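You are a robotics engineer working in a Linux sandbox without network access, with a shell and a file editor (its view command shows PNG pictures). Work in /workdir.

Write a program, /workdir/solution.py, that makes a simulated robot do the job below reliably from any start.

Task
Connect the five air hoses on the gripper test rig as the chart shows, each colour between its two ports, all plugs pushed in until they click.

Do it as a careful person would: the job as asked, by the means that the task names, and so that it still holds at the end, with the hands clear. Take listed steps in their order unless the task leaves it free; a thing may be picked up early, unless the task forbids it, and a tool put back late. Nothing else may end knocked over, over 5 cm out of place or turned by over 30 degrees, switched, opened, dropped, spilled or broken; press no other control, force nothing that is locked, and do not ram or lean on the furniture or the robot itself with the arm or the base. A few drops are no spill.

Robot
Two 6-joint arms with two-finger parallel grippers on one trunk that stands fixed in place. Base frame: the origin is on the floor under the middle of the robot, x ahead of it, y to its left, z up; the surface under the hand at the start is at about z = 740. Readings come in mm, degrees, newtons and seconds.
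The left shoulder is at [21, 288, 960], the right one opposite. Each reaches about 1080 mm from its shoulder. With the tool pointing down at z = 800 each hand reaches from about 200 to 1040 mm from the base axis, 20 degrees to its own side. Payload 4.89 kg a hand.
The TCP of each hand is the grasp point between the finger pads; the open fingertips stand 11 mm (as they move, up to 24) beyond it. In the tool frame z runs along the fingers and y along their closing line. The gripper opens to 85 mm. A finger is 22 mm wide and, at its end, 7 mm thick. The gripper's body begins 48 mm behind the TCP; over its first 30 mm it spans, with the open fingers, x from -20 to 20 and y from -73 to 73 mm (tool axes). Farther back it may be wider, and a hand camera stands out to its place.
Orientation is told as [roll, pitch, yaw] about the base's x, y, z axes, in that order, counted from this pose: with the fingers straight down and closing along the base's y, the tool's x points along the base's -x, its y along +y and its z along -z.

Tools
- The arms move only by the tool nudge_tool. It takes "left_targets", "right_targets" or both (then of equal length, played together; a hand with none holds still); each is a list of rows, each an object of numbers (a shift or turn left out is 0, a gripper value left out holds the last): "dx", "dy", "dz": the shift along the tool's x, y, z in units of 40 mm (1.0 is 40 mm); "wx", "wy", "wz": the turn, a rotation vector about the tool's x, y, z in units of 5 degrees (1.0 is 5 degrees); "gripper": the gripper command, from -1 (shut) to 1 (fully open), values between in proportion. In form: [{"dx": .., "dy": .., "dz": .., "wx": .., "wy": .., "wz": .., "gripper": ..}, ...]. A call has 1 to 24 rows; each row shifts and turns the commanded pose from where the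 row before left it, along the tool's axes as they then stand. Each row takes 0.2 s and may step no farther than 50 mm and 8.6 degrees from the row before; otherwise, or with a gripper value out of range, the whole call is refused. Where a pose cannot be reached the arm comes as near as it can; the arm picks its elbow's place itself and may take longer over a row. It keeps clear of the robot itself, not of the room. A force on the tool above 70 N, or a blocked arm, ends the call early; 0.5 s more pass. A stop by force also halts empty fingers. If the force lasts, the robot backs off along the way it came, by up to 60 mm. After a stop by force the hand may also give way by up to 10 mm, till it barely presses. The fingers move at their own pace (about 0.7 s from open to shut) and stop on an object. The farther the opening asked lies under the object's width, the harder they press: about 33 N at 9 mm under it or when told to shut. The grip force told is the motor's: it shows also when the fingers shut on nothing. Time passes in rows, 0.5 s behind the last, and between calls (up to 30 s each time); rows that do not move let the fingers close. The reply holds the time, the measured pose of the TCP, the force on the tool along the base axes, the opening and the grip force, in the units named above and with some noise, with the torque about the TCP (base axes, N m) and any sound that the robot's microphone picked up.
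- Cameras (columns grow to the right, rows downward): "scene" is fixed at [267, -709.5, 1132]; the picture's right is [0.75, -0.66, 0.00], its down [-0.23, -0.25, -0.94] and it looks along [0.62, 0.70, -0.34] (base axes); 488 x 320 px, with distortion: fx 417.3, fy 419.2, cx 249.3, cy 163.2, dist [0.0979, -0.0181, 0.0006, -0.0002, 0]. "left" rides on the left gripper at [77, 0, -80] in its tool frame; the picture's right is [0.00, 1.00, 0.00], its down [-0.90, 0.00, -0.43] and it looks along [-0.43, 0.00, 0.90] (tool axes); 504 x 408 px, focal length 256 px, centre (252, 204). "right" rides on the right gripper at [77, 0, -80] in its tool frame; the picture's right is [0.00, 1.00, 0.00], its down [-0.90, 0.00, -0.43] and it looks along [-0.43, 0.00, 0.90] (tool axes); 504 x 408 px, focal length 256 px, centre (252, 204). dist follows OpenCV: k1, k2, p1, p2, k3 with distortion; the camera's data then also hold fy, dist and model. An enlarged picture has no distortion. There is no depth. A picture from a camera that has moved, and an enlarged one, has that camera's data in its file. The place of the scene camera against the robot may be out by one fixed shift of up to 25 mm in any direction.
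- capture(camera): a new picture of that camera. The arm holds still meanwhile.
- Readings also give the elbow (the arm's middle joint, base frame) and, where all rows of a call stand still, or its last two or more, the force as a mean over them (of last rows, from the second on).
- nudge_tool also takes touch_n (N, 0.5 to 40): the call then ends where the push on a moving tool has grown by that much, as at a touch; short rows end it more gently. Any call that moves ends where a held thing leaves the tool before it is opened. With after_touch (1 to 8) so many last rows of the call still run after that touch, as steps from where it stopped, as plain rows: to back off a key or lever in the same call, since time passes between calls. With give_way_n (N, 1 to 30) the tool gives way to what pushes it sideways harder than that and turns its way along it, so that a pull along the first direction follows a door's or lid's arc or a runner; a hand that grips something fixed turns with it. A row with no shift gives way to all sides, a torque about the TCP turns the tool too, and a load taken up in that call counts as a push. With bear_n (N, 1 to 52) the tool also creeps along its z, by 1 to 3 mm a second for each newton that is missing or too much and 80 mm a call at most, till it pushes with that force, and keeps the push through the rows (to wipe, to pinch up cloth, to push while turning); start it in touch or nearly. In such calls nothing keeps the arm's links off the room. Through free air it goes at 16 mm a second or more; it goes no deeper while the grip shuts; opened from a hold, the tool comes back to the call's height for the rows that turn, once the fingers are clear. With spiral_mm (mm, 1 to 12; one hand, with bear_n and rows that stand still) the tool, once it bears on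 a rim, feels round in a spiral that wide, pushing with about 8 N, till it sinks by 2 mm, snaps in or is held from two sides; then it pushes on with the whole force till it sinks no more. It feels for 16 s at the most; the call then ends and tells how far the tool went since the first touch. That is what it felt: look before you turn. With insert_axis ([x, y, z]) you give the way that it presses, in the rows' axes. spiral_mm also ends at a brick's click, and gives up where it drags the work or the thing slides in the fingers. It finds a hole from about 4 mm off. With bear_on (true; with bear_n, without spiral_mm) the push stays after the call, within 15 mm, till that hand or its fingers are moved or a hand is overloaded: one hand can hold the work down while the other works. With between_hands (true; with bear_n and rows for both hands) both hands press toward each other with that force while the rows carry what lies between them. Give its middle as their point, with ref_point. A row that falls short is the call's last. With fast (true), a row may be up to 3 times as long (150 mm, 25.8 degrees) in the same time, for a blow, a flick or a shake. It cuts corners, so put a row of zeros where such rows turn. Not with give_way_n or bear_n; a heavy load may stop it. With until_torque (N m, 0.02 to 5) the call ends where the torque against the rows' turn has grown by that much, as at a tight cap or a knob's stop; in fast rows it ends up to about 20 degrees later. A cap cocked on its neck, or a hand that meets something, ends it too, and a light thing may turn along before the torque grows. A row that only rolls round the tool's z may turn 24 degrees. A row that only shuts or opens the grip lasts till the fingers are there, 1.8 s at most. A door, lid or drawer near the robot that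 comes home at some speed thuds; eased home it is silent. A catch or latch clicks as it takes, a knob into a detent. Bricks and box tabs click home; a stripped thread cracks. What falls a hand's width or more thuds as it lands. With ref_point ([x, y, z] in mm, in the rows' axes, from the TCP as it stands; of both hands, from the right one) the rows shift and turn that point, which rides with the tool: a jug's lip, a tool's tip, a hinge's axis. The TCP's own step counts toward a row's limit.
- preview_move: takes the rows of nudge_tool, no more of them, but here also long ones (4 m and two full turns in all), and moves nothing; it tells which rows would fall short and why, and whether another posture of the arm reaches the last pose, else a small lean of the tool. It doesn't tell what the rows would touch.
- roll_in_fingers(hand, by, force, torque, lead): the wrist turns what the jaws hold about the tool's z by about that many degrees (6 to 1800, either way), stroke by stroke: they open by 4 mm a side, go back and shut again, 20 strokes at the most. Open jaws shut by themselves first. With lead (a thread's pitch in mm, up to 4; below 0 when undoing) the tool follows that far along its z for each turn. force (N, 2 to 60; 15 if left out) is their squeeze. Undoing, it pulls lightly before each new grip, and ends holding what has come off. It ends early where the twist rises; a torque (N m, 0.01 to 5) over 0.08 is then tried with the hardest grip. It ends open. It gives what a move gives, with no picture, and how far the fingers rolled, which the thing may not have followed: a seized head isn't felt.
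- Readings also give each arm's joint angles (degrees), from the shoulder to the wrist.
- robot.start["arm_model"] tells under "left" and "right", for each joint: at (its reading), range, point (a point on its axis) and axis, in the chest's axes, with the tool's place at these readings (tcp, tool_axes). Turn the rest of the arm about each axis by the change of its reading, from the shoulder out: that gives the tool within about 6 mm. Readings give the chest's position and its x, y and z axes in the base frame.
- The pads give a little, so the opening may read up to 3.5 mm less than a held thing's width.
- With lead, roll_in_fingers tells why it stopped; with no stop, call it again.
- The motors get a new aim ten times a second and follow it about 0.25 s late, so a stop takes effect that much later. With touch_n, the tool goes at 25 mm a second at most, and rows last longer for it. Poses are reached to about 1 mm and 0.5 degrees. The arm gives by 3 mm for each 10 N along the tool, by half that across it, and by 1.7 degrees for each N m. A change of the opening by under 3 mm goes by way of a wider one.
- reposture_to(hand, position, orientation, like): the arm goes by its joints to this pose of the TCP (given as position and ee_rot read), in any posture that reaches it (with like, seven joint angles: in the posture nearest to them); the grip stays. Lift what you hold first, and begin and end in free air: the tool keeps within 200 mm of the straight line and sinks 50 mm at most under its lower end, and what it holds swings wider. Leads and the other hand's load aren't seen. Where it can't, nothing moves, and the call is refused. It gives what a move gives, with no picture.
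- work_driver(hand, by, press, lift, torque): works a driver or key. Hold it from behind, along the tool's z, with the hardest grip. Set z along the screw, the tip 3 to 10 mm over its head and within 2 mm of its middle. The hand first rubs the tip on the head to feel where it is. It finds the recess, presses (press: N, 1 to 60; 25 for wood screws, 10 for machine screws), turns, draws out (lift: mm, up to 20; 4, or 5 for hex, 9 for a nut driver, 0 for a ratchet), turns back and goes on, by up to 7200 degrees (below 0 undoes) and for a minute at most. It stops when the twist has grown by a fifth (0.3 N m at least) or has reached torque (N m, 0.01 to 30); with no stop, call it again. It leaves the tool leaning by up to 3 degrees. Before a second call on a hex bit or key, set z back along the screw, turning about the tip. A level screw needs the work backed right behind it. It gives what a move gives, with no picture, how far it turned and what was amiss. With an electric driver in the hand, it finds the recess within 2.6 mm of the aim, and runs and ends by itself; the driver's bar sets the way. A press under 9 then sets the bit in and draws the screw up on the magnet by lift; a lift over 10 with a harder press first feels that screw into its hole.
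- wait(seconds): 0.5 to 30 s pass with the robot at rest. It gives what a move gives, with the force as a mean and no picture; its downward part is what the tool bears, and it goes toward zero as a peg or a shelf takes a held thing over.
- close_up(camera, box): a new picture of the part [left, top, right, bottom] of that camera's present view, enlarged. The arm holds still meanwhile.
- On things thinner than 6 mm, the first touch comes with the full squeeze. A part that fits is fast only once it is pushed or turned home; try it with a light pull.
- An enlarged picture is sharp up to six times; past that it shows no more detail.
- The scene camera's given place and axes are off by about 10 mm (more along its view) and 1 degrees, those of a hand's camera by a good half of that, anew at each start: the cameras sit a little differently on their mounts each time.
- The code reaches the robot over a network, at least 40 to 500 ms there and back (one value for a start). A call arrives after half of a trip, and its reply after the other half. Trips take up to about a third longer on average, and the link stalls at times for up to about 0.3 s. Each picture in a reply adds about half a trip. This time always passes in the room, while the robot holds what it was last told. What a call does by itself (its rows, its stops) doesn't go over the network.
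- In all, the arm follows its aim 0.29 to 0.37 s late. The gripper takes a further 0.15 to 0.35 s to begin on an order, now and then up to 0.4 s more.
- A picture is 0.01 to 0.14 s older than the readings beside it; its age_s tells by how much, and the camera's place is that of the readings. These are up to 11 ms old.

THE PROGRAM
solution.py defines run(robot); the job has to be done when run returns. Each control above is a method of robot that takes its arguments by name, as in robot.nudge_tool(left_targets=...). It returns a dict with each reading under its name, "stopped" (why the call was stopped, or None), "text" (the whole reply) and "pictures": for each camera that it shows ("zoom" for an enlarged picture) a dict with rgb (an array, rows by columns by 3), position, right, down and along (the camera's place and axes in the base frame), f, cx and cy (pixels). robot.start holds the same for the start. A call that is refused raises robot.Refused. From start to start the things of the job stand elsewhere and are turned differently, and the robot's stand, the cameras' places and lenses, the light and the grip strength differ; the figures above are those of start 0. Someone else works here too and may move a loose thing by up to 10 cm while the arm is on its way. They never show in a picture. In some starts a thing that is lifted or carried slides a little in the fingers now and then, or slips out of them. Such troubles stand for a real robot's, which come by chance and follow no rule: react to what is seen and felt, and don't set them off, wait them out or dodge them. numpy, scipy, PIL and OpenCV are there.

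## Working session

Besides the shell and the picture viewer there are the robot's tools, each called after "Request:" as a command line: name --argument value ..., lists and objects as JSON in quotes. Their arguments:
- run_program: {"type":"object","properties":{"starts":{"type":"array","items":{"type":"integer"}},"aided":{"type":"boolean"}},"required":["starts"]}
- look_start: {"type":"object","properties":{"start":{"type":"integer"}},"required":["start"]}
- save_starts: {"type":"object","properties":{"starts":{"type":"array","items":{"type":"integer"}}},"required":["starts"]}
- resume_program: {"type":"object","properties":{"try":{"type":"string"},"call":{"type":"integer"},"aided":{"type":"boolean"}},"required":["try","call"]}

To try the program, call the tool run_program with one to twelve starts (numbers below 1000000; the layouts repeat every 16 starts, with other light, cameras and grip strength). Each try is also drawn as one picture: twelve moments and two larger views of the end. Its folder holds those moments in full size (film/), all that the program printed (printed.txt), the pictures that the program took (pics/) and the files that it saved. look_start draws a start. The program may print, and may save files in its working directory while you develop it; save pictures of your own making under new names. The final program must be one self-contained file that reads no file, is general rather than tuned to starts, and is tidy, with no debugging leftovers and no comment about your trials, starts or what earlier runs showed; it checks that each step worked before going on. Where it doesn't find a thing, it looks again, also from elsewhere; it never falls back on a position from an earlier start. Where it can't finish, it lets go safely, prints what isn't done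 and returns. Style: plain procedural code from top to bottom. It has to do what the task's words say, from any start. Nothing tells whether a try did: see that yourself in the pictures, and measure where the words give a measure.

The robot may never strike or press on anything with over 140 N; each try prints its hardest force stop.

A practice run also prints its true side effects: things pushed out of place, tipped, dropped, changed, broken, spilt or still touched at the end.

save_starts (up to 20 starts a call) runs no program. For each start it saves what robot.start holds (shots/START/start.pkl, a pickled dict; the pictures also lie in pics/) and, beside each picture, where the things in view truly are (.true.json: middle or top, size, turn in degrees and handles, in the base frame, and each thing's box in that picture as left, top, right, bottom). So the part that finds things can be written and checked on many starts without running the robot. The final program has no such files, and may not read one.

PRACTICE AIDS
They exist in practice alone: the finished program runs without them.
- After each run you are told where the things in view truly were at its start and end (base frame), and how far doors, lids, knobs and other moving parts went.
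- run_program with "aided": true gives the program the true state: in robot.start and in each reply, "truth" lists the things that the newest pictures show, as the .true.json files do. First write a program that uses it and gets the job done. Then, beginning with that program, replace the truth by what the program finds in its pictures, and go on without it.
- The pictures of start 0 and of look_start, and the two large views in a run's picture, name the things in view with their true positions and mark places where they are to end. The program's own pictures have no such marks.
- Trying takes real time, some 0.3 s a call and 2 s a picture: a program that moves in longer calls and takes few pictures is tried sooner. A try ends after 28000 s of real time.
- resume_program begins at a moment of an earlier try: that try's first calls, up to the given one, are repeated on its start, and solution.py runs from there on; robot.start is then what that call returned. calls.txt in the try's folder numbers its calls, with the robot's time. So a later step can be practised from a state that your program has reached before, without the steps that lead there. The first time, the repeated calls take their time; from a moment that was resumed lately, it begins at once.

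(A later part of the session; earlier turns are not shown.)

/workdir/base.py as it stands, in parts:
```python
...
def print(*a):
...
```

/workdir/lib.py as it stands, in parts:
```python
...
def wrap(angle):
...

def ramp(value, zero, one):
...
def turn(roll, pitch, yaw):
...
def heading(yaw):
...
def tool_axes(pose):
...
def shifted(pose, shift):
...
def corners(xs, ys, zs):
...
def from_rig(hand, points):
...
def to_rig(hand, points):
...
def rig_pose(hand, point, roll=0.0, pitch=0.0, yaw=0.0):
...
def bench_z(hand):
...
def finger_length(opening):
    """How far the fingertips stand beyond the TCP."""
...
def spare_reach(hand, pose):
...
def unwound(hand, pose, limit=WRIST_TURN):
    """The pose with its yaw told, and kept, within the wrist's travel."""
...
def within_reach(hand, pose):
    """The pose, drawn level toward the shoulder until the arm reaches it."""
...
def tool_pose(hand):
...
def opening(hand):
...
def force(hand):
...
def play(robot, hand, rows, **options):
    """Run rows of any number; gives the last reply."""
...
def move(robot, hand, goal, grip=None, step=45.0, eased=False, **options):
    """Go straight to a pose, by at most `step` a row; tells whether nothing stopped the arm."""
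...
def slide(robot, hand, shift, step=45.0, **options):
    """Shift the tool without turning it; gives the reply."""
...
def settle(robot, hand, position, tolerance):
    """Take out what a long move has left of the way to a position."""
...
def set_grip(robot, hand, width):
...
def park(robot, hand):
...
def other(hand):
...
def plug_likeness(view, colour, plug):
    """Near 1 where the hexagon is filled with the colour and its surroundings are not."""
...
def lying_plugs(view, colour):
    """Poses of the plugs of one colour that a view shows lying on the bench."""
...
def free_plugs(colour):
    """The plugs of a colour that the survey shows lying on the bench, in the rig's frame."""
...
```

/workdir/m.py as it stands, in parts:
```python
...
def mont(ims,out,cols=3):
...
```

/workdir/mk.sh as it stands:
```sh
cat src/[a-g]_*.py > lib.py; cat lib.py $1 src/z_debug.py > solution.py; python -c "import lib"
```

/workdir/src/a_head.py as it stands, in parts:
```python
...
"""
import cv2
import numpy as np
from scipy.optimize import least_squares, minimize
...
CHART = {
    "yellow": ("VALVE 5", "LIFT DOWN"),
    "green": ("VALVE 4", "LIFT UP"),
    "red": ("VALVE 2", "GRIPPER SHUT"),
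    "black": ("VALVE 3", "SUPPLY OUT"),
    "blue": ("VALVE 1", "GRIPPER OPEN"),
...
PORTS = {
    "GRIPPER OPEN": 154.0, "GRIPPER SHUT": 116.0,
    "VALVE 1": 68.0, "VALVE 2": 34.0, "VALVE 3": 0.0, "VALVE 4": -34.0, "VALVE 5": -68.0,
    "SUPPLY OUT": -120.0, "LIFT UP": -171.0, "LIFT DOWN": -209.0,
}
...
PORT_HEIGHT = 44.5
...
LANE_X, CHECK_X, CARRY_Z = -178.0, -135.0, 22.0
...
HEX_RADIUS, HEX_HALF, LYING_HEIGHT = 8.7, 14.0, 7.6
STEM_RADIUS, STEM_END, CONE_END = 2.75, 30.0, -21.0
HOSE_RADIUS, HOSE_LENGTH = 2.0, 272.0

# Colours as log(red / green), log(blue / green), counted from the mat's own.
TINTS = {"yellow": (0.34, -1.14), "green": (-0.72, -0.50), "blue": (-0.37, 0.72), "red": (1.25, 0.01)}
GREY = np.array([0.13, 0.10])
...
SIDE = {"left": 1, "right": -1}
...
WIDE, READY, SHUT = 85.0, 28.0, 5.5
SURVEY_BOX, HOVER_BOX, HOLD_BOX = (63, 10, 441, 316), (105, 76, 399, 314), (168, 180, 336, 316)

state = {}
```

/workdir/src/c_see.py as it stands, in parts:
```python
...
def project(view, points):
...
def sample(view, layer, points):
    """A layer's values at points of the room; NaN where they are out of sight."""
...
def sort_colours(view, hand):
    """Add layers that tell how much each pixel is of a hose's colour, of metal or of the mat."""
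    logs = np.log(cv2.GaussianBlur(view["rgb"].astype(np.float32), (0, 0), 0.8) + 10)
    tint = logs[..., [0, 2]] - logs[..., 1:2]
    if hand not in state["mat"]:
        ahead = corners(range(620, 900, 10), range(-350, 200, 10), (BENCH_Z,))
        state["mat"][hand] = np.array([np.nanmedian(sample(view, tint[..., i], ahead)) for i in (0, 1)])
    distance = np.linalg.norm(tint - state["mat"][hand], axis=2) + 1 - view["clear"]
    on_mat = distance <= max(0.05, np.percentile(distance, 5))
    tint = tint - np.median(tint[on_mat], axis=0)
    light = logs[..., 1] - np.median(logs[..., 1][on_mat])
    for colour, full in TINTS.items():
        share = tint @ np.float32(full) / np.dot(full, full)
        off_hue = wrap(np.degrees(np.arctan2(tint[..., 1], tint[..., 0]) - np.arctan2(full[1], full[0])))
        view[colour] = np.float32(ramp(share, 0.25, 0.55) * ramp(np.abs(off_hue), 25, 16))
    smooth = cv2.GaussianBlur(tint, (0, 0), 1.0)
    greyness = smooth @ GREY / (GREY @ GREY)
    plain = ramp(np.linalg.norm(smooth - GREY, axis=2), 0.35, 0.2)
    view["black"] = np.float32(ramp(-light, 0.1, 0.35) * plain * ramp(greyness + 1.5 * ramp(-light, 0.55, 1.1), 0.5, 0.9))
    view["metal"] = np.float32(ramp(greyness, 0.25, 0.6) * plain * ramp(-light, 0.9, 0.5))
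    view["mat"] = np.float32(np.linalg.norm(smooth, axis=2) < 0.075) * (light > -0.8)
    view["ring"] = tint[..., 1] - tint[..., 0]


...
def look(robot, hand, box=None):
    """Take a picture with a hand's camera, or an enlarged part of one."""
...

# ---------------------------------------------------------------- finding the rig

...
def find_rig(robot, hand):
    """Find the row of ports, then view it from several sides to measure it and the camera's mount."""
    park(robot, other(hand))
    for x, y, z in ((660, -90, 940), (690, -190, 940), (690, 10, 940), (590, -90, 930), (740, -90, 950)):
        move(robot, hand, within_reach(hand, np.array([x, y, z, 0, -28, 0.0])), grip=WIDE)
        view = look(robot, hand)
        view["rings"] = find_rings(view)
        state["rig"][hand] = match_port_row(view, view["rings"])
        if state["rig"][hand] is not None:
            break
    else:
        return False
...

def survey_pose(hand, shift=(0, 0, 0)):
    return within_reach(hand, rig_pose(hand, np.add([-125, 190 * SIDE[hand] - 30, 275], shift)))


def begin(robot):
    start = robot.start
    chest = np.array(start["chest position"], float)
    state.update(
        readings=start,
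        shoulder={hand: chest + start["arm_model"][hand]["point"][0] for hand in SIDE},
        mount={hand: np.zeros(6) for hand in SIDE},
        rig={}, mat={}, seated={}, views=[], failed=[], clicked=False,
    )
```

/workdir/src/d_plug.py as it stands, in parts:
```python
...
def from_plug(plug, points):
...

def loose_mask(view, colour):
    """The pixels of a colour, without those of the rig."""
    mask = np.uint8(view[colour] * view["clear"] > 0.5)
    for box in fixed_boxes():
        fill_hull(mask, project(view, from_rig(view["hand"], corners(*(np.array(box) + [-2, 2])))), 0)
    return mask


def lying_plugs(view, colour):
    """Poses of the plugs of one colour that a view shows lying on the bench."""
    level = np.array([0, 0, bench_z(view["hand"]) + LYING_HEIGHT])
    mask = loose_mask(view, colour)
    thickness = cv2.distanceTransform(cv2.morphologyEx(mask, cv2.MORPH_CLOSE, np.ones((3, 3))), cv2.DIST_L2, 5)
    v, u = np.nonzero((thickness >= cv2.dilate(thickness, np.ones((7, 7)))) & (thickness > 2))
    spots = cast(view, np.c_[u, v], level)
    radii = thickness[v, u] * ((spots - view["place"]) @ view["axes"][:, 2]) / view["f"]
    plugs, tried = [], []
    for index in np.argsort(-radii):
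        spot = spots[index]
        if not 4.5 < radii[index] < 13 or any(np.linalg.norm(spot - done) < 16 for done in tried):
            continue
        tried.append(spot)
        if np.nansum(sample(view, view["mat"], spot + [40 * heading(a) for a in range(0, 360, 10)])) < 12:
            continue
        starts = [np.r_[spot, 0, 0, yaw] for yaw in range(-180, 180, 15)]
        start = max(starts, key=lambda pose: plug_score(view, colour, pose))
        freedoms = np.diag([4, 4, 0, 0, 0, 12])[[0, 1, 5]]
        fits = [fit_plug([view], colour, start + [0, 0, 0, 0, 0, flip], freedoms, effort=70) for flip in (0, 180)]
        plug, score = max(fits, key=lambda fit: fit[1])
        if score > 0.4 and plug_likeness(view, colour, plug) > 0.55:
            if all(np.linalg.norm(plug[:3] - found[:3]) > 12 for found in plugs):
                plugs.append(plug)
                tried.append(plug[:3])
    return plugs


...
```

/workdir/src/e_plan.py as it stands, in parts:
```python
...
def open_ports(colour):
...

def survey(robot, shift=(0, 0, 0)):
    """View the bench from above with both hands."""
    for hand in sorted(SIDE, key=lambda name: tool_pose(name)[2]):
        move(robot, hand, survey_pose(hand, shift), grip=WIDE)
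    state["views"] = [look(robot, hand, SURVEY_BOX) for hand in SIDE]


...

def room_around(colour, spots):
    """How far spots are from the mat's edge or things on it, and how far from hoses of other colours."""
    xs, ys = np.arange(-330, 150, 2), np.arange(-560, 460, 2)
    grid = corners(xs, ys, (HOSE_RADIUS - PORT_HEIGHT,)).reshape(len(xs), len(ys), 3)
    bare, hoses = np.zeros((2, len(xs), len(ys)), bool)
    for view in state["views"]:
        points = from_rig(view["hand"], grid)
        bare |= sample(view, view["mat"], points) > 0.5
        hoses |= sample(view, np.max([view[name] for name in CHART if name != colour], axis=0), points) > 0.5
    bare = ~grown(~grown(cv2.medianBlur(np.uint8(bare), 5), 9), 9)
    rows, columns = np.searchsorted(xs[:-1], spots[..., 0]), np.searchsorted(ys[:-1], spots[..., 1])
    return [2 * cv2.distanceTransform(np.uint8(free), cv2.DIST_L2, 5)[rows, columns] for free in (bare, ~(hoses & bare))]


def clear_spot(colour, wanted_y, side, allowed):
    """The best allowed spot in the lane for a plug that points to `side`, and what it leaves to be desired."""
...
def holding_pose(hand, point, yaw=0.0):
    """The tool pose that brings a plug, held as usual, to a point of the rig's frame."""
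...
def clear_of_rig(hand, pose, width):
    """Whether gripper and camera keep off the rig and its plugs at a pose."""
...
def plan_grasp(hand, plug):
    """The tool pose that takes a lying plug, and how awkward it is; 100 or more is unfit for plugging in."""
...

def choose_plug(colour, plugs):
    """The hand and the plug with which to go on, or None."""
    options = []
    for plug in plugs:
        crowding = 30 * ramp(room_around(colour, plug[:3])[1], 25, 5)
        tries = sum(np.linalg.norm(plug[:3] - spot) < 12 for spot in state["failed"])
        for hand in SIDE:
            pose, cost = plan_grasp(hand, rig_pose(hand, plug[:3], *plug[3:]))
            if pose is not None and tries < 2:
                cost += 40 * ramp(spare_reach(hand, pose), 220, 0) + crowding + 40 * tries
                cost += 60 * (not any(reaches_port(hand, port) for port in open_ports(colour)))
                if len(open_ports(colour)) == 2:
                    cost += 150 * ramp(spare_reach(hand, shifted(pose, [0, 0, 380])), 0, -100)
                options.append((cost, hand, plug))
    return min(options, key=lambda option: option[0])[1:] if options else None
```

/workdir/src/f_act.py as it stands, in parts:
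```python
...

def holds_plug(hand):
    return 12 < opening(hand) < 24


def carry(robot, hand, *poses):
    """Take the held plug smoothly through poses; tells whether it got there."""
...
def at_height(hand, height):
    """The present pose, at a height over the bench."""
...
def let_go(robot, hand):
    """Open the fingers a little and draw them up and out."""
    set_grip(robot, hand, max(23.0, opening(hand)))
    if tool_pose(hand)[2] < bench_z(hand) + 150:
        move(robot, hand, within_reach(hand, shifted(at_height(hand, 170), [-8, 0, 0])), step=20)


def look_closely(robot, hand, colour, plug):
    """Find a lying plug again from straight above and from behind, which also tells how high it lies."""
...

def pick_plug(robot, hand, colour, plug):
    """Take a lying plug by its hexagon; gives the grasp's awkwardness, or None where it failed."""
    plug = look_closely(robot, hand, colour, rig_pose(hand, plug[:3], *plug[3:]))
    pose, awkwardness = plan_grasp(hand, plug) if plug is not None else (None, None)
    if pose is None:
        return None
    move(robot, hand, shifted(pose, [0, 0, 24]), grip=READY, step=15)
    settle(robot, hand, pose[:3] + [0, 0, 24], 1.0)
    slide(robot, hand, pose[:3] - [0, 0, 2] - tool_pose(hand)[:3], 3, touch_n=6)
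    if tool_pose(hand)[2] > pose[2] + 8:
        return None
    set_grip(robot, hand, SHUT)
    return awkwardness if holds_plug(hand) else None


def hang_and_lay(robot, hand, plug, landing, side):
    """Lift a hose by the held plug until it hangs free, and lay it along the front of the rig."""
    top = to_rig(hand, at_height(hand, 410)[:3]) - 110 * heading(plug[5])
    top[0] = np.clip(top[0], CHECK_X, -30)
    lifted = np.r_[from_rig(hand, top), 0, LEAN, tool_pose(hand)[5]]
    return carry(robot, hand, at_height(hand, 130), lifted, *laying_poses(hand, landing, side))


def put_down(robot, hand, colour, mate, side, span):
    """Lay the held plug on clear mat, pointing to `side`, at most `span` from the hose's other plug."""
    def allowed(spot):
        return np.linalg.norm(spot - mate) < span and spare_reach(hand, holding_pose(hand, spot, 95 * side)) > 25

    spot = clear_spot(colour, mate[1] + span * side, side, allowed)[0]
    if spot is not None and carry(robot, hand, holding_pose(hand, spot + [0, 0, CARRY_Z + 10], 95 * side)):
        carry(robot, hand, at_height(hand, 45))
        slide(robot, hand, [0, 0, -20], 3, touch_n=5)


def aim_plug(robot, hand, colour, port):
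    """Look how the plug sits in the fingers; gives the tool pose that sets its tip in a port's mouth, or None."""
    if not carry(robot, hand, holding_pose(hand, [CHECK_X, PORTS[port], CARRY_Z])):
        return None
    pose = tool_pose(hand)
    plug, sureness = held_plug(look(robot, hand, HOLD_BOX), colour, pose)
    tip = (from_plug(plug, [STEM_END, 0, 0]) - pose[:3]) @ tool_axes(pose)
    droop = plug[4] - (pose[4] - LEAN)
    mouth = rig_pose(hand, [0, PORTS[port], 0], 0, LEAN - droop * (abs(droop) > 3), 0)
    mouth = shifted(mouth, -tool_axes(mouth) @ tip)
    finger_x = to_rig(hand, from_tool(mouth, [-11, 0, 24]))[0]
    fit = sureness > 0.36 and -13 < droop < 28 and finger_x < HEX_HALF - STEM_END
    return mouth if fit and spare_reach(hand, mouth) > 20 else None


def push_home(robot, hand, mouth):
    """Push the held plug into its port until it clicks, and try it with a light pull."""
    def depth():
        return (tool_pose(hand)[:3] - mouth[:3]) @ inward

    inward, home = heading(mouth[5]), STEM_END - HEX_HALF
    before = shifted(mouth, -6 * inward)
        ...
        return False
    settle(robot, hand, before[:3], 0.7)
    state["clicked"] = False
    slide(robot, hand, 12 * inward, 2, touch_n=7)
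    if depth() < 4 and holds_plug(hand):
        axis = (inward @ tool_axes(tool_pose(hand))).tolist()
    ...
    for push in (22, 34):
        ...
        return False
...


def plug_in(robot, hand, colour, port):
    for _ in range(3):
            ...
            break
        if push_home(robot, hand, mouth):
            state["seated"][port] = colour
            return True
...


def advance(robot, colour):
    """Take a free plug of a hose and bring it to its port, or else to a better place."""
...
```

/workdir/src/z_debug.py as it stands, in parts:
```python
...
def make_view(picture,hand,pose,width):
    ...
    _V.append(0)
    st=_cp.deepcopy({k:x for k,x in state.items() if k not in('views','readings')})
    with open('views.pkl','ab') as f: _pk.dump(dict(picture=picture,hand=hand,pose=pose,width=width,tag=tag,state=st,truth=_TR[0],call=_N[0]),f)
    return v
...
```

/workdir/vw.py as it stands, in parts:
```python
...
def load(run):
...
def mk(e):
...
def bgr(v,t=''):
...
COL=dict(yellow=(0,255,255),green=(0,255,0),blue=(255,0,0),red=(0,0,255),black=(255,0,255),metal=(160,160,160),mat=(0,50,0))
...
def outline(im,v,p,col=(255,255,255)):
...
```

```bash
cd /workdir; python - <<'E'
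s=open('src/a_head.py').read()
s=s.replace('"yellow": (0.34, -1.14)','"yellow": (0.46, -1.09)').replace('"blue": (-0.37, 0.72)','"blue": (-0.28, 0.76)')
s=s.replace("HOSE_RADIUS, HOSE_LENGTH = 2.0, 272.0","HOSE_RADIUS, HOSE_LENGTH, HOSE_STEP = 2.0, 272.0, 6.0")
open('src/a_head.py','w').write(s)
s=open('src/c_see.py').read()
s=s.replace('''    view["ring"] =''','''    groove = cv2.morphologyEx(light, cv2.MORPH_BLACKHAT, np.ones((11, 11)))
    tinted = cv2.dilate(np.max([view[colour] for colour in TINTS], axis=0), np.ones((3, 3)))
    view["dark line"] = np.float32(np.maximum(view["black"], ramp(groove, 0.15, 0.45) * plain) * (1 - tinted))
    view["ring"] =''')
open('src/c_see.py','w').write(s)
s=open('src/d_plug.py').read()
s+='''def hose_layer(view, colour):
    return view["dark line" if colour == "black" else colour]


def hose_sightings(views, colour, points):
    """For each view: 1 where it shows a hose at points of the rig's frame, 0 on bare mat, between where hidden."""
    for view in views:
        if (colour, "hose") not in view:
            likely = np.maximum(hose_layer(view, colour) * off_rig(view), 0.3 * (1 - view["mat"]))
            view[colour, "hose"] = cv2.GaussianBlur(np.float32(likely), (0, 0), 0.8)
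    return np.nan_to_num([sample(view, view[colour, "hose"], from_rig(view["hand"], points)) for view in views], nan=0.3)


def trace_hose(views, colour, plug, length=HOSE_LENGTH):
    """Follow a hose from one of its plugs by a beam search; gives points along it, all in the rig's frame."""
    floor = HOSE_RADIUS - PORT_HEIGHT
    bends = np.radians(corners((-25, -12, -5, 0, 5, 12, 25), (-12, 0, 12), (0,))[:, :2])
    paths = from_plug(plug, corners((CONE_END,), (-2, 0, 2), (0,)))[:, None]
    aims, scores = np.radians([[plug[5] + 180, plug[4]]] * 3), np.zeros(3)
    for _ in range(int(length / HOSE_STEP)):
        parents = np.repeat(np.arange(len(paths)), len(bends))
        yaw, climb = (aims[:, None] + bends).reshape(-1, 2).T
        ahead = np.c_[np.cos(yaw) * np.cos(climb), np.sin(yaw) * np.cos(climb), np.sin(climb)]
        points = paths[parents, -1] + HOSE_STEP * ahead
        climb, points[:, 2] = climb * (points[:, 2] > floor), np.maximum(points[:, 2], floor)
        scores = (scores[:, None] - 2 * (bends ** 2).sum(axis=1)).ravel() - 0.003 * (points[:, 2] - floor)
        scores += hose_sightings(views, colour, points).mean(axis=0)
        order = np.argsort(-scores)
        cells = np.int64(np.round(np.c_[points / [1.5, 1.5, 3], yaw / 0.2, climb / 0.2])) @ 1000 ** np.arange(5)
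        kept = order[np.sort(np.unique(cells[order], return_index=True)[1])[:600]]
        paths = np.concatenate([paths[parents[kept]], points[kept, None]], axis=1)
        aims, scores = np.c_[yaw, climb][kept], scores[kept]
    return paths[0]


'''
s=s.replace('''def loose_mask(view, colour):
    """The pixels of a colour, without those of the rig."""
    mask = np.uint8(view[colour] * view["clear"] > 0.5)
''','''def off_rig(view):
    """The pixels that show neither the rig nor the fingers."""
    mask = view["clear"].copy()
''').replace("    mask = loose_mask(view, colour)\n","    mask = np.uint8(view[colour] * off_rig(view) > 0.5)\n")
open('src/d_plug.py','w').write(s)
E
sh mk.sh; cat > t6.py <<'E'
from vw import *
import time
def scene(r,i,n=2):
    L=load(r); V=[mk(L[i+k]) for k in range(n)]; state['views']=V; return V
def draw(V,t=''):
    ims=[bgr(v,t) for v in V]
    for c in CHART:
        P=free_plugs(c); S=[np.array([-14,PORTS[p],0,0,0,0.]) for p in CHART[c] if p in state['seated']]
        E=S+sorted(P,key=lambda p:p[0])
        if not E: continue
        path=trace_hose(V,c,E[0])
        for v,im in zip(V,ims):
            for p in P: outline(im,v,rig_pose(v['hand'],p[:3],*p[3:]))
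            for q in project(v,from_rig(v['hand'],path)): cv2.circle(im,tuple(np.int32(np.round(q))),1,COL[c] if c!='blue' else (255,255,0),-1)
    return ims
if __name__=='__main__':
  ims=[]
  for a in sys.argv[1:]:
    r,i=a.split(':'); t=time.time(); ims+=draw(scene(r,int(i)),a)[::-1]; print(time.time()-t)
  mont([i[40:] for i in ims],'v/m.png',4)
E
python t6.py '011*14:29' '011*13:22' '011*t5:14' '011*t9:28'  '011*t9:53' '011*t9:58'
```

```text
2.8619730472564697
2.8615076541900635
0.9904918670654297
2.947058916091919
2.741358995437622
2.460503339767456
```

View /workdir/v/m.png

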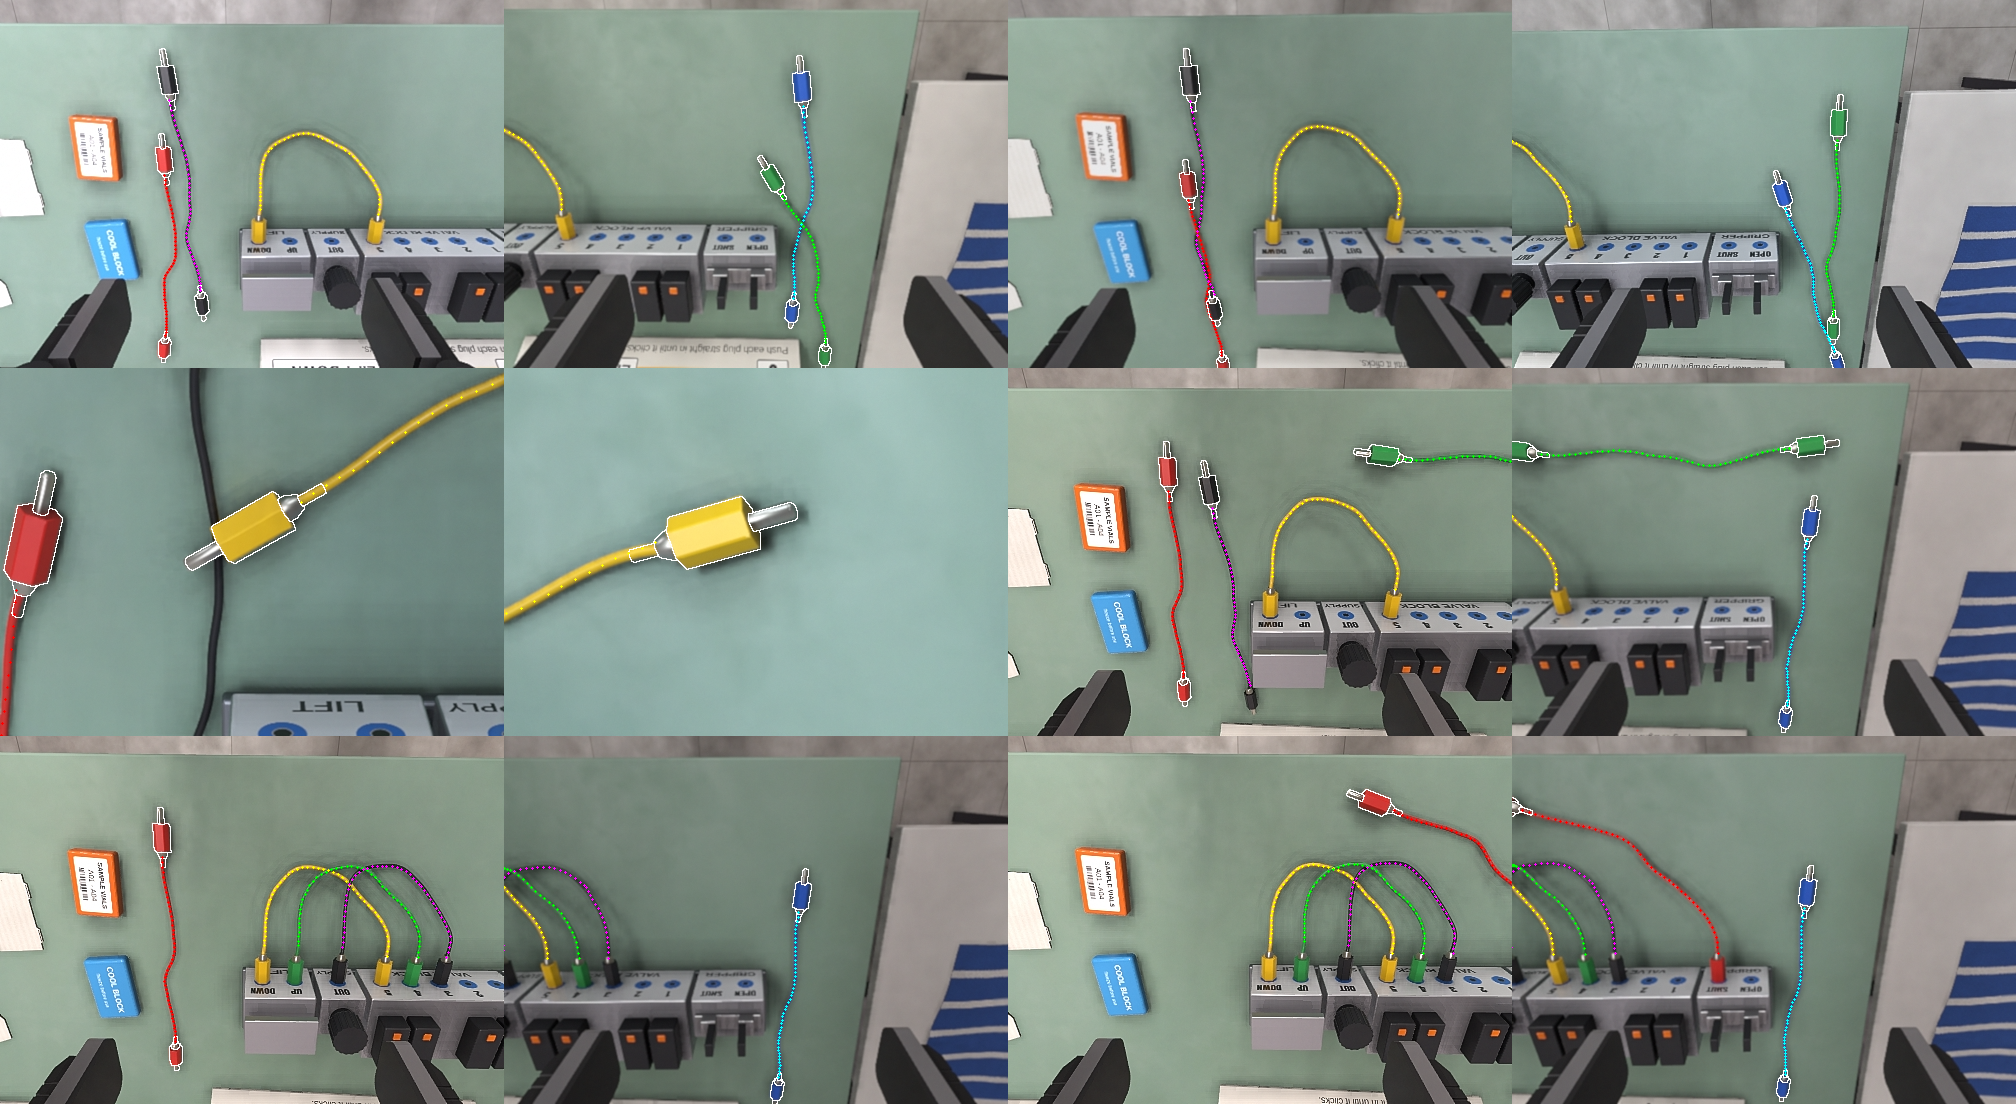

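```bash
cd /workdir; python - <<'E'
s=open('src/e_plan.py').read()
old=s[s.index("def survey(robot"):s.index("def room_around")]
s=s.replace(old,'''def port_plug(port, standing_out=0.0):
    return np.array([-HEX_HALF - standing_out, PORTS[port], 0, 0, 0, 0])


def standing_out(colour, port):
    """How far the survey shows a plug to stand out of a port from its seat; None where there is no plug."""
    gaps = np.arange(-2.0, 17.0)
    likeness = np.array([[plug_likeness(view, colour, rig_pose(view["hand"], port_plug(port, gap)[:3])) for gap in gaps]
                         for view in state["views"]])
    return gaps[np.argmax(likeness.sum(axis=0))] if likeness.max() > 0.45 else None


def free_plugs(colour):
    """The plugs of a colour that the survey shows lying on the bench, nearest to the robot first."""
    sightings = []
    for view in state["views"]:
        for plug in lying_plugs(view, colour):
            pose = np.r_[to_rig(view["hand"], plug[:3]), 0, 0, wrap(plug[5] - state["rig"][view["hand"]][3])]
            sightings.append((np.linalg.norm(project(view, plug[:3]) - view["centre"]), pose))
    plugs = []
    for _, plug in sorted(sightings, key=lambda sighting: sighting[0]):
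        if all(np.linalg.norm(plug[:3] - found[:3]) > 15 for found in plugs):
            plugs.append(plug)
    return sorted(plugs, key=lambda plug: plug[0])


def survey(robot, shifts=(0,)):
    """View the bench from above with both hands, and note the loose plugs and hoses in the rig's frame."""
    state.update(views=[], plugs={}, hoses={})
    for shift in shifts:
        low = [hand for hand in SIDE if tool_pose(hand)[2] < bench_z(hand) + 290]
        for hand in sorted(SIDE, key=lambda hand: (hand not in low, -shift * SIDE[hand])):
            move(robot, hand, survey_pose(hand, shift), grip=WIDE)
        state["views"] += [look(robot, hand, SURVEY_BOX) for hand in SIDE]
    for port, colour in list(state["seated"].items()):
        gap = standing_out(colour, port)
        if gap is None or gap > 5:
            del state["seated"][port]
    for colour in filter(open_ports, CHART):
        state["plugs"][colour] = free_plugs(colour)
        ends = [port_plug(port) for port in CHART[colour] if port in state["seated"]] + state["plugs"][colour]
        if ends:
            state["hoses"][colour] = trace_hose(state["views"], colour, ends[0])


def centre_line(colour):
    """Points 1 mm apart along a loose hose and the hexagons of its plugs."""
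    hose = state["hoses"][colour]
    pieces = [np.linspace(a, b, int(HOSE_STEP), endpoint=False) for a, b in zip(hose[1:], hose[2:-1])]
    return np.vstack(pieces + [from_plug(plug, corners(range(-10, 11), (0,), (0,))) for plug in state["plugs"][colour]])


def covered_length(robot, colour):
    """How much of a hose lies under other loose hoses, from enlarged pictures of where they meet."""
    if colour not in state["hoses"]:
        return HOSE_LENGTH
    line, length = centre_line(colour), 0
    for name in state["hoses"].keys() - {colour}:
        near = line[np.linalg.norm(line[:, None, :2] - centre_line(name)[:, :2], axis=2).min(axis=1) < 8]
        if len(near):
            view = min(state["views"], key=lambda view: np.linalg.norm(to_rig(view["hand"], view["place"]) - near[0]))
            near = from_rig(view["hand"], near)
            zoom = look(robot, view["hand"], box_around(view, near))
            own = sample(zoom, hose_layer(zoom, colour), near[:, None] + corners((-0.8, 0.8), (-0.8, 0.8), (0,)))
            length += np.sum((sample(zoom, hose_layer(zoom, name), near) > 0.5) & (own.max(axis=1) < 0.5))
    return length


''')
s=s.replace('''def choose_plug(colour, plugs):
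    """The hand and the plug with which to go on, or None."""
    options = []
    for plug in plugs:
        crowding = 30 * ramp(room_around(colour, plug[:3])[1], 25, 5)
        tries = sum(np.linalg.norm(plug[:3] - spot) < 12 for spot in state["failed"])
''','''def failures_at(point):
    return sum(np.linalg.norm(point - spot) < 12 for spot in state["failed"])


def choose_plug(colour):
    """The hand and the plug with which to go on, or None."""
    options = []
    for plug in state["plugs"][colour]:
        room = room_around(colour, plug[:3])[1]
        crowding, tries = 30 * ramp(room, 25, 5), failures_at(plug[:3])
''')
s+='''def plan_hose_grasp(colour):
    """Where to take a hose whose plugs cannot be taken: hand, tool pose, length to the plug, flip, far end."""
    hose = state["hoses"][colour]
    edge, others = room_around(colour, hose)
    seen = (hose_sightings(state["views"], colour, hose) > 0.5).sum(axis=0) >= 2
    options = []
    for i in range(3, len(hose) - 3):
        if not seen[i - 1:i + 2].all() or edge[i] < 18:
            continue
        for way in (1, -1)[:len(open_ports(colour))]:
            along = hose[i + 2 * way] - hose[i - 2 * way]
            tail = HOSE_STEP * (len(hose) - 1 - i if way == 1 else i) - CONE_END
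            cost = tail + 150 * ramp(others[i], 26, 6) + 3 * abs(along[2]) + 60 * failures_at(hose[i])
            for hand, flip in itertools.product(SIDE, (0, 180)):
                pose = rig_pose(hand, hose[i], 0, 0, np.degrees(np.arctan2(along[1], along[0])) + flip)
                pose[2] = max(pose[2] - 12, bench_z(hand)) + finger_length(READY)
                pose = unwound(hand, pose)
                spare = spare_reach(hand, shifted(pose, [0, 0, 100]))
                if spare > 15 and clear_of_rig(hand, pose, READY):
                    far_end = hose[0 if way == 1 else -1]
                    options.append((cost + flip / 9 + 40 * ramp(spare, 220, 0), hand, pose, tail, flip, far_end, hose[i]))
    return min(options, key=lambda option: option[0])[1:] if options else None


'''
open('src/e_plan.py','w').write(s)

s=open('src/a_head.py').read()
s=s.replace("import cv2\n","import itertools\n\nimport cv2\n")
open('src/a_head.py','w').write(s)

s=open('src/c_see.py').read()
s=s.replace('''def survey_pose(hand, shift=(0, 0, 0)):
    return within_reach(hand, rig_pose(hand, np.add([-125, 190 * SIDE[hand] - 30, 275], shift)))''','''def survey_pose(hand, shift=0):
    return within_reach(hand, rig_pose(hand, [-125, 190 * SIDE[hand] - 30 + shift, 275]))''')
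s=s.replace('''# ---------------------------------------------------------------- finding the rig''','''def box_around(view, points):
    """The part of a hand camera's whole picture that holds points of the room."""
    pixels = (project(view, points) - view["centre"]) * FOCAL_LENGTH / view["f"] + PICTURE_SIZE / 2
    unit = PICTURE_SIZE // 24
    half = unit * int(np.clip(np.max(np.ptp(pixels, axis=0) / (2 * unit)) + 1.5, 2, 12))
    middle = np.int32(np.clip((pixels.min(axis=0) + pixels.max(axis=0)) / 2, half, PICTURE_SIZE - half))
    return np.r_[middle - half, middle + half].tolist()


# ---------------------------------------------------------------- finding the rig''')
s=s.replace("views=[], failed=[], clicked=False,","failed=[], clicked=False, held_width=0.0,")
open('src/c_see.py','w').write(s)
s=open('src/a_head.py').read()
s=s.replace("SURVEY_BOX, HOVER","PICTURE_SIZE, FOCAL_LENGTH = np.array([504, 408]), 256.0\nSURVEY_BOX, HOVER")
open('src/a_head.py','w').write(s)

s=open('src/f_act.py').read()
s=s.replace('''def holds_plug(hand):
    return 12 < opening(hand) < 24
''','''def still_holds(hand):
    return opening(hand) > state["held_width"] - 5
''').replace("holds_plug","still_holds")
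old=s[s.index("def pick_plug"):s.index("def hang_and_lay")]
s=s.replace(old,'''def grip_at(robot, hand, pose, width, sink=2.0):
    """Lower the open fingers to a pose, or to a light touch just under it, and shut them to a width."""
    move(robot, hand, shifted(pose, [0, 0, 24]), grip=READY, step=15)
    settle(robot, hand, pose[:3] + [0, 0, 24], 1.0)
    slide(robot, hand, pose[:3] - [0, 0, sink] - tool_pose(hand)[:3], 3, touch_n=6)
    if tool_pose(hand)[2] > pose[2] + 8:
        return False
    set_grip(robot, hand, width)
    state["held_width"] = opening(hand)
    return 2 * width <= opening(hand) < 24


def pick_plug(robot, hand, colour, plug):
    """Take a lying plug by its hexagon; gives the grasp's awkwardness, or None where it failed."""
    plug = look_closely(robot, hand, colour, rig_pose(hand, plug[:3], *plug[3:]))
    pose, awkwardness = plan_grasp(hand, plug) if plug is not None else (None, None)
    return awkwardness if pose is not None and grip_at(robot, hand, pose, SHUT) else None


''')
old=s[s.index("def put_down"):s.index("def aim_plug")]
s=s.replace(old,'''def put_down(robot, hand, colour, mate, side, span, flip=0, tail=0.0):
    """Lay a plug on clear mat, pointing to `side`, with the hand at most `span` from the hose's other end.

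    `flip` is the tool's yaw against the plug's, and `tail` how far beyond the fingers the plug is.
    """
    def pose_over(spot):
        return holding_pose(hand, spot - back + [0, 0, CARRY_Z + 10 + min(tail, 30)], 95 * side + flip)

    def allowed(spot):
        return np.linalg.norm(spot - back - mate) < span and spare_reach(hand, pose_over(spot)) > 15

    back = tail * heading(95 * side)
    spot = clear_spot(colour, mate[1] + min(span + tail, 310) * side, side, allowed)[0]
    if spot is not None:
        carry(robot, hand, pose_over(spot))
    if still_holds(hand) and clear_of_rig(hand, at_height(hand, 24), READY):
        slide(robot, hand, (at_height(hand, 25) - tool_pose(hand))[:3], 5, touch_n=5)


''')
old=s[s.index("def push_home"):s.index("def plug_in")]
s=s.replace(old,'''def depth_in(hand, mouth):
    return (tool_pose(hand) - mouth)[:3] @ heading(mouth[5])


def enter_port(robot, hand, mouth):
    """Bring the held plug's tip into the port, feeling for the hole where it meets the rim."""
    inward = heading(mouth[5])
    before = shifted(mouth, -6 * inward)
    if not carry(robot, hand, shifted(before, [0, 0, CARRY_Z])) or not move(robot, hand, before, step=8):
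        return False
    settle(robot, hand, before[:3], 0.7)
    slide(robot, hand, 12 * inward, 2, touch_n=7)
    if depth_in(hand, mouth) < 4 and still_holds(hand):
        axis = (inward @ tool_axes(tool_pose(hand))).tolist()
        play(robot, hand, [{"dx": 0.0}] * 3, bear_n=18, spiral_mm=4, insert_axis=axis)
    return depth_in(hand, mouth) >= 4 and still_holds(hand)


def push_home(robot, hand, mouth):
    """Push the held plug on until it clicks, and try it with a light pull."""
    inward, home = heading(mouth[5]), STEM_END - HEX_HALF
    for push in (22, 34):
        if not state["clicked"] and still_holds(hand):
            slide(robot, hand, (home + 0.5 * push - depth_in(hand, mouth)) * inward, 2, touch_n=push)
    if not still_holds(hand) or depth_in(hand, mouth) < home - 4:
        return state["clicked"]
    slide(robot, hand, -14 * inward, 0.8, touch_n=min(40, 6 + max(0.0, -force(hand) @ inward)))
    return depth_in(hand, mouth) > home - 5


''')
s=s.replace("        if push_home(robot, hand, mouth):\n","        state[\"clicked\"] = False\n        if enter_port(robot, hand, mouth) and push_home(robot, hand, mouth):\n")
old=s[s.index("def advance"):s.index("    park(robot, other(hand))\n    awk")]
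s=s.replace(old,'''def push_again(robot, colour, port, gap):
    """Take hold of a plug that sticks in its port and push it home."""
    hand = max(SIDE, key=lambda hand: spare_reach(hand, holding_pose(hand, port_plug(port)[:3])))
    pose = holding_pose(hand, port_plug(port, gap)[:3])
    mouth = holding_pose(hand, [-STEM_END, PORTS[port], 0])
    park(robot, other(hand))
    move(robot, hand, within_reach(hand, shifted(pose, [0, 0, 70])), grip=READY)
    state["clicked"] = False
    if grip_at(robot, hand, pose, SHUT) and push_home(robot, hand, mouth):
        state["seated"][port] = colour
    let_go(robot, hand)
    return port in state["seated"]


def fetch_by_hose(robot, colour):
    """Draw a plug that cannot be taken where it is onto clear mat, by its hose."""
    plan = plan_hose_grasp(colour) if colour in state["hoses"] else None
    if plan is None:
        return
    hand, pose, tail, flip, far_end, point = plan
    state["failed"].append(point)
    ports = open_ports(colour)
    if len(ports) == 1:
        side, span = np.sign(PORTS[ports[0]] - far_end[1]), 0.9 * (HOSE_LENGTH - CONE_END - tail)
    else:
        side, span = (-1 if far_end[1] > 0 else 1), 350
    park(robot, other(hand))
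    move(robot, hand, within_reach(hand, shifted(pose, [0, 0, 150])), grip=READY)
    if grip_at(robot, hand, pose, 0):
        slack = 20 * (far_end - point) / np.linalg.norm(far_end - point)
        if carry(robot, hand, shifted(at_height(hand, 110), slack)):
            put_down(robot, hand, colour, far_end, side, span, flip, tail)
    let_go(robot, hand)


def connect_plug(robot, colour, hand, plug):
    """Take a free plug of a hose and bring it to its port, or else to a better place."""
    plugs, ports = state["plugs"][colour], open_ports(colour)
''')
s=s.replace("put_down(robot, hand, colour, mate, side, span)\n","put_down(robot, hand, colour, mate, side, span, 180 * (awkwardness >= 180))\n")
open('src/f_act.py','w').write(s)
E
cat > src/g_run.py <<'E'
# ---------------------------------------------------------------- the job

def next_hose(robot, setbacks):
    """A hose that is half connected, else one that lies under no other; troublesome ones wait their turn."""
    ranks = {colour: (setbacks[colour] // 6, len(open_ports(colour))) for colour in filter(open_ports, CHART)}
    covers = {}
    for colour in ranks:
        if ranks[colour] == min(ranks.values()):
            covers[colour] = covered_length(robot, colour) if len(open_ports(colour)) == 2 else 0
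            if covers[colour] == 0:
                break
    return min(covers, key=covers.get, default=None)


def advance(robot, colour):
    """Do the next step for a hose; tells whether one more plug is in."""
    for port in open_ports(colour):
        gap = standing_out(colour, port)
        if gap is not None:
            return push_again(robot, colour, port, gap)
    choice = choose_plug(colour)
    if choice is None:
        survey(robot, (110, -110, 0))
        choice = choose_plug(colour)
    if choice is None:
        fetch_by_hose(robot, colour)
        return False
    return connect_plug(robot, colour, *choice)


def connect_hoses(robot):
    setbacks = dict.fromkeys(CHART, 0)
    for _ in range(30):
        survey(robot)
        colour = next_hose(robot, setbacks)
        if colour is None or setbacks[colour] >= 12:
            break
        if not advance(robot, colour):
            setbacks[colour] += 1


def run(robot):
    begin(robot)
    if all(find_rig(robot, hand) for hand in SIDE):
        connect_hoses(robot)
    for colour in CHART:
        for port in open_ports(colour):
            print(f"Not done: the {colour} hose is not in {port}.")
E
sed -i "s/'find_rig times_covered.*check_seated'/'find_rig covered_length choose_plug plan_landing look_closely pick_plug hang_and_lay put_down held_plug aim_plug enter_port push_home advance fetch_by_hose plan_hose_grasp push_again'/; s/not in('views','readings')/not in('views','readings','hoses')/" src/z_debug.py
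sh mk.sh; cat > t8.py <<'E'
from t6 import *
for r in ('011*t9','009*7','009*13','011*14','011*11'):
    L=load(r); I=[i for i,e in enumerate(L) if e['tag']=='survey' and e['hand']=='left']
    for i in I[::-4][:3]:
        V=scene(r,i); print(r,i,' '.join(f"{c[:3]}{'*' if p in state['seated'] else ''}:{standing_out(c,p)}/{max(plug_likeness(v,c,rig_pose(v['hand'],port_plug(p)[:3])) for v in V):.2f}" for c in CHART for p in CHART[c]))
V=scene('011*t9',58); state.update(failed=[],plugs={},hoses={'red':trace_hose(V,'red',port_plug('GRIPPER SHUT'))}); print(plan_hose_grasp('red')); print(state['hoses']['red'][::4].T)
E
python t8.py
```

```text
011*t9 63 yel*:2.0/0.79 yel*:3.0/0.79 gre*:2.0/0.81 gre*:1.0/0.79 red*:1.0/0.89 red*:2.0/0.82 bla*:4.0/0.66 bla*:3.0/0.64 blu:None/0.21 blu:None/0.17
011*t9 43 yel*:2.0/0.81 yel*:2.0/0.78 gre:None/0.00 gre:None/0.00 red:None/0.00 red:None/0.00 bla*:4.0/0.72 bla*:5.0/0.67 blu:None/0.19 blu:None/0.19
011*t9 19 yel:None/0.00 yel*:3.0/0.80 gre:None/0.00 gre:None/0.00 red:None/0.00 red:None/0.00 bla:None/0.08 bla:None/0.04 blu:None/0.19 blu:None/0.18
009*7 82 yel*:1.0/0.81 yel*:1.0/0.83 gre*:None/0.00 gre*:1.0/0.79 red*:None/0.00 red*:None/0.00 bla*:-1.0/0.79 bla*:3.0/0.65 blu*:0.0/0.83 blu*:-1.0/0.80
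009*7 54 yel*:1.0/0.85 yel*:1.0/0.83 gre:None/0.00 gre:None/0.00 red:None/0.00 red:None/0.00 bla*:-1.0/0.80 bla*:-1.0/0.75 blu*:-1.0/0.86 blu*:-1.0/0.82
009*7 26 yel*:1.0/0.80 yel*:1.0/0.82 gre:None/0.00 gre:None/0.00 red:None/0.00 red:None/0.00 bla:None/0.06 bla:None/0.02 blu:None/0.20 blu:None/0.19
009*13 72 yel*:2.0/0.82 yel*:None/0.00 gre*:None/0.00 gre*:2.0/0.78 red*:2.0/0.92 red:None/0.00 bla*:-1.0/0.73 bla*:-1.0/0.71 blu:None/0.20 blu*:0.0/0.88
009*13 49 yel*:1.0/0.83 yel*:None/0.00 gre:None/0.00 gre:None/0.00 red:None/0.00 red:None/0.00 bla*:-1.0/0.75 bla*:-1.0/0.70 blu:None/0.20 blu*:-1.0/0.88
009*13 26 yel*:1.0/0.83 yel*:None/0.00 gre:None/0.00 gre:None/0.00 red:None/0.00 red:None/0.00 bla:None/0.09 bla:None/0.03 blu:None/0.19 blu:None/0.20
011*14 29 yel*:1.0/0.81 yel*:2.0/0.78 gre:None/0.00 gre:None/0.00 red:None/0.00 red:None/0.00 bla:None/0.05 bla:None/0.04 blu:None/0.17 blu:None/0.16
011*11 22 yel*:1.0/0.79 yel*:2.0/0.79 gre:None/0.00 gre:None/0.00 red:None/0.00 red:None/0.00 bla:None/0.09 bla:None/0.02 blu:None/0.21 blu:None/0.22
('right', array([ 660.4, -148.2,  763.5,    0. ,    0. , -108.2]), 39.0, 0, array([-35., 118.,   0.]), array([-176.9,  -63.8,  -40. ]))
[[ -35.   -56.8  -74.9  -91.2 -106.6 -120.  -137.2 -153.5 -162.  -168.  -173.5 -180.8]
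 [ 118.   114.   101.9   86.1   68.4   49.1   33.2   16.3   -6.   -29.3  -52.6  -74.9]
 [   0.    -8.6  -18.3  -25.7  -30.7  -35.7  -40.7  -42.5  -42.5  -42.5  -42.5  -37.5]]
```

```bash
cd /workdir; python - <<'E'
s=open('src/e_plan.py').read()
s=s.replace("gap > 5","gap > 8")
s=s.replace('''        low = [hand for hand in SIDE if tool_pose(hand)[2] < bench_z(hand) + 290]
        for hand in sorted(SIDE, key=lambda hand: (hand not in low, -shift * SIDE[hand])):
            move(robot, hand, survey_pose(hand, shift), grip=WIDE)
''','''        for hand in sorted(SIDE, key=lambda hand: -shift * SIDE[hand]):
            if np.linalg.norm((survey_pose(hand, shift) - tool_pose(hand))[:3]) > 15:
                move(robot, hand, survey_pose(hand, shift))
''')
open('src/e_plan.py','w').write(s)
s=open('src/f_act.py').read()
s=s.replace('''[-8, 0, 0])), step=20)
''','''[-8, 0, 0])), step=20)
    move(robot, hand, survey_pose(hand), grip=WIDE)
''')
s=s.replace('''    return depth_in(hand, mouth) > home - 5
''','''    if depth_in(hand, mouth) < home - 5:
        return False
    slide(robot, hand, 14 * inward, 1.2, touch_n=min(40, 8 + max(0.0, force(hand) @ inward)))
    return True
''').replace('until it clicks, and try it with a light pull."""','until it clicks, try it with a light pull and leave it right in."""')
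open('src/f_act.py','w').write(s)
E
sh mk.sh
```

```text
(no output)
```

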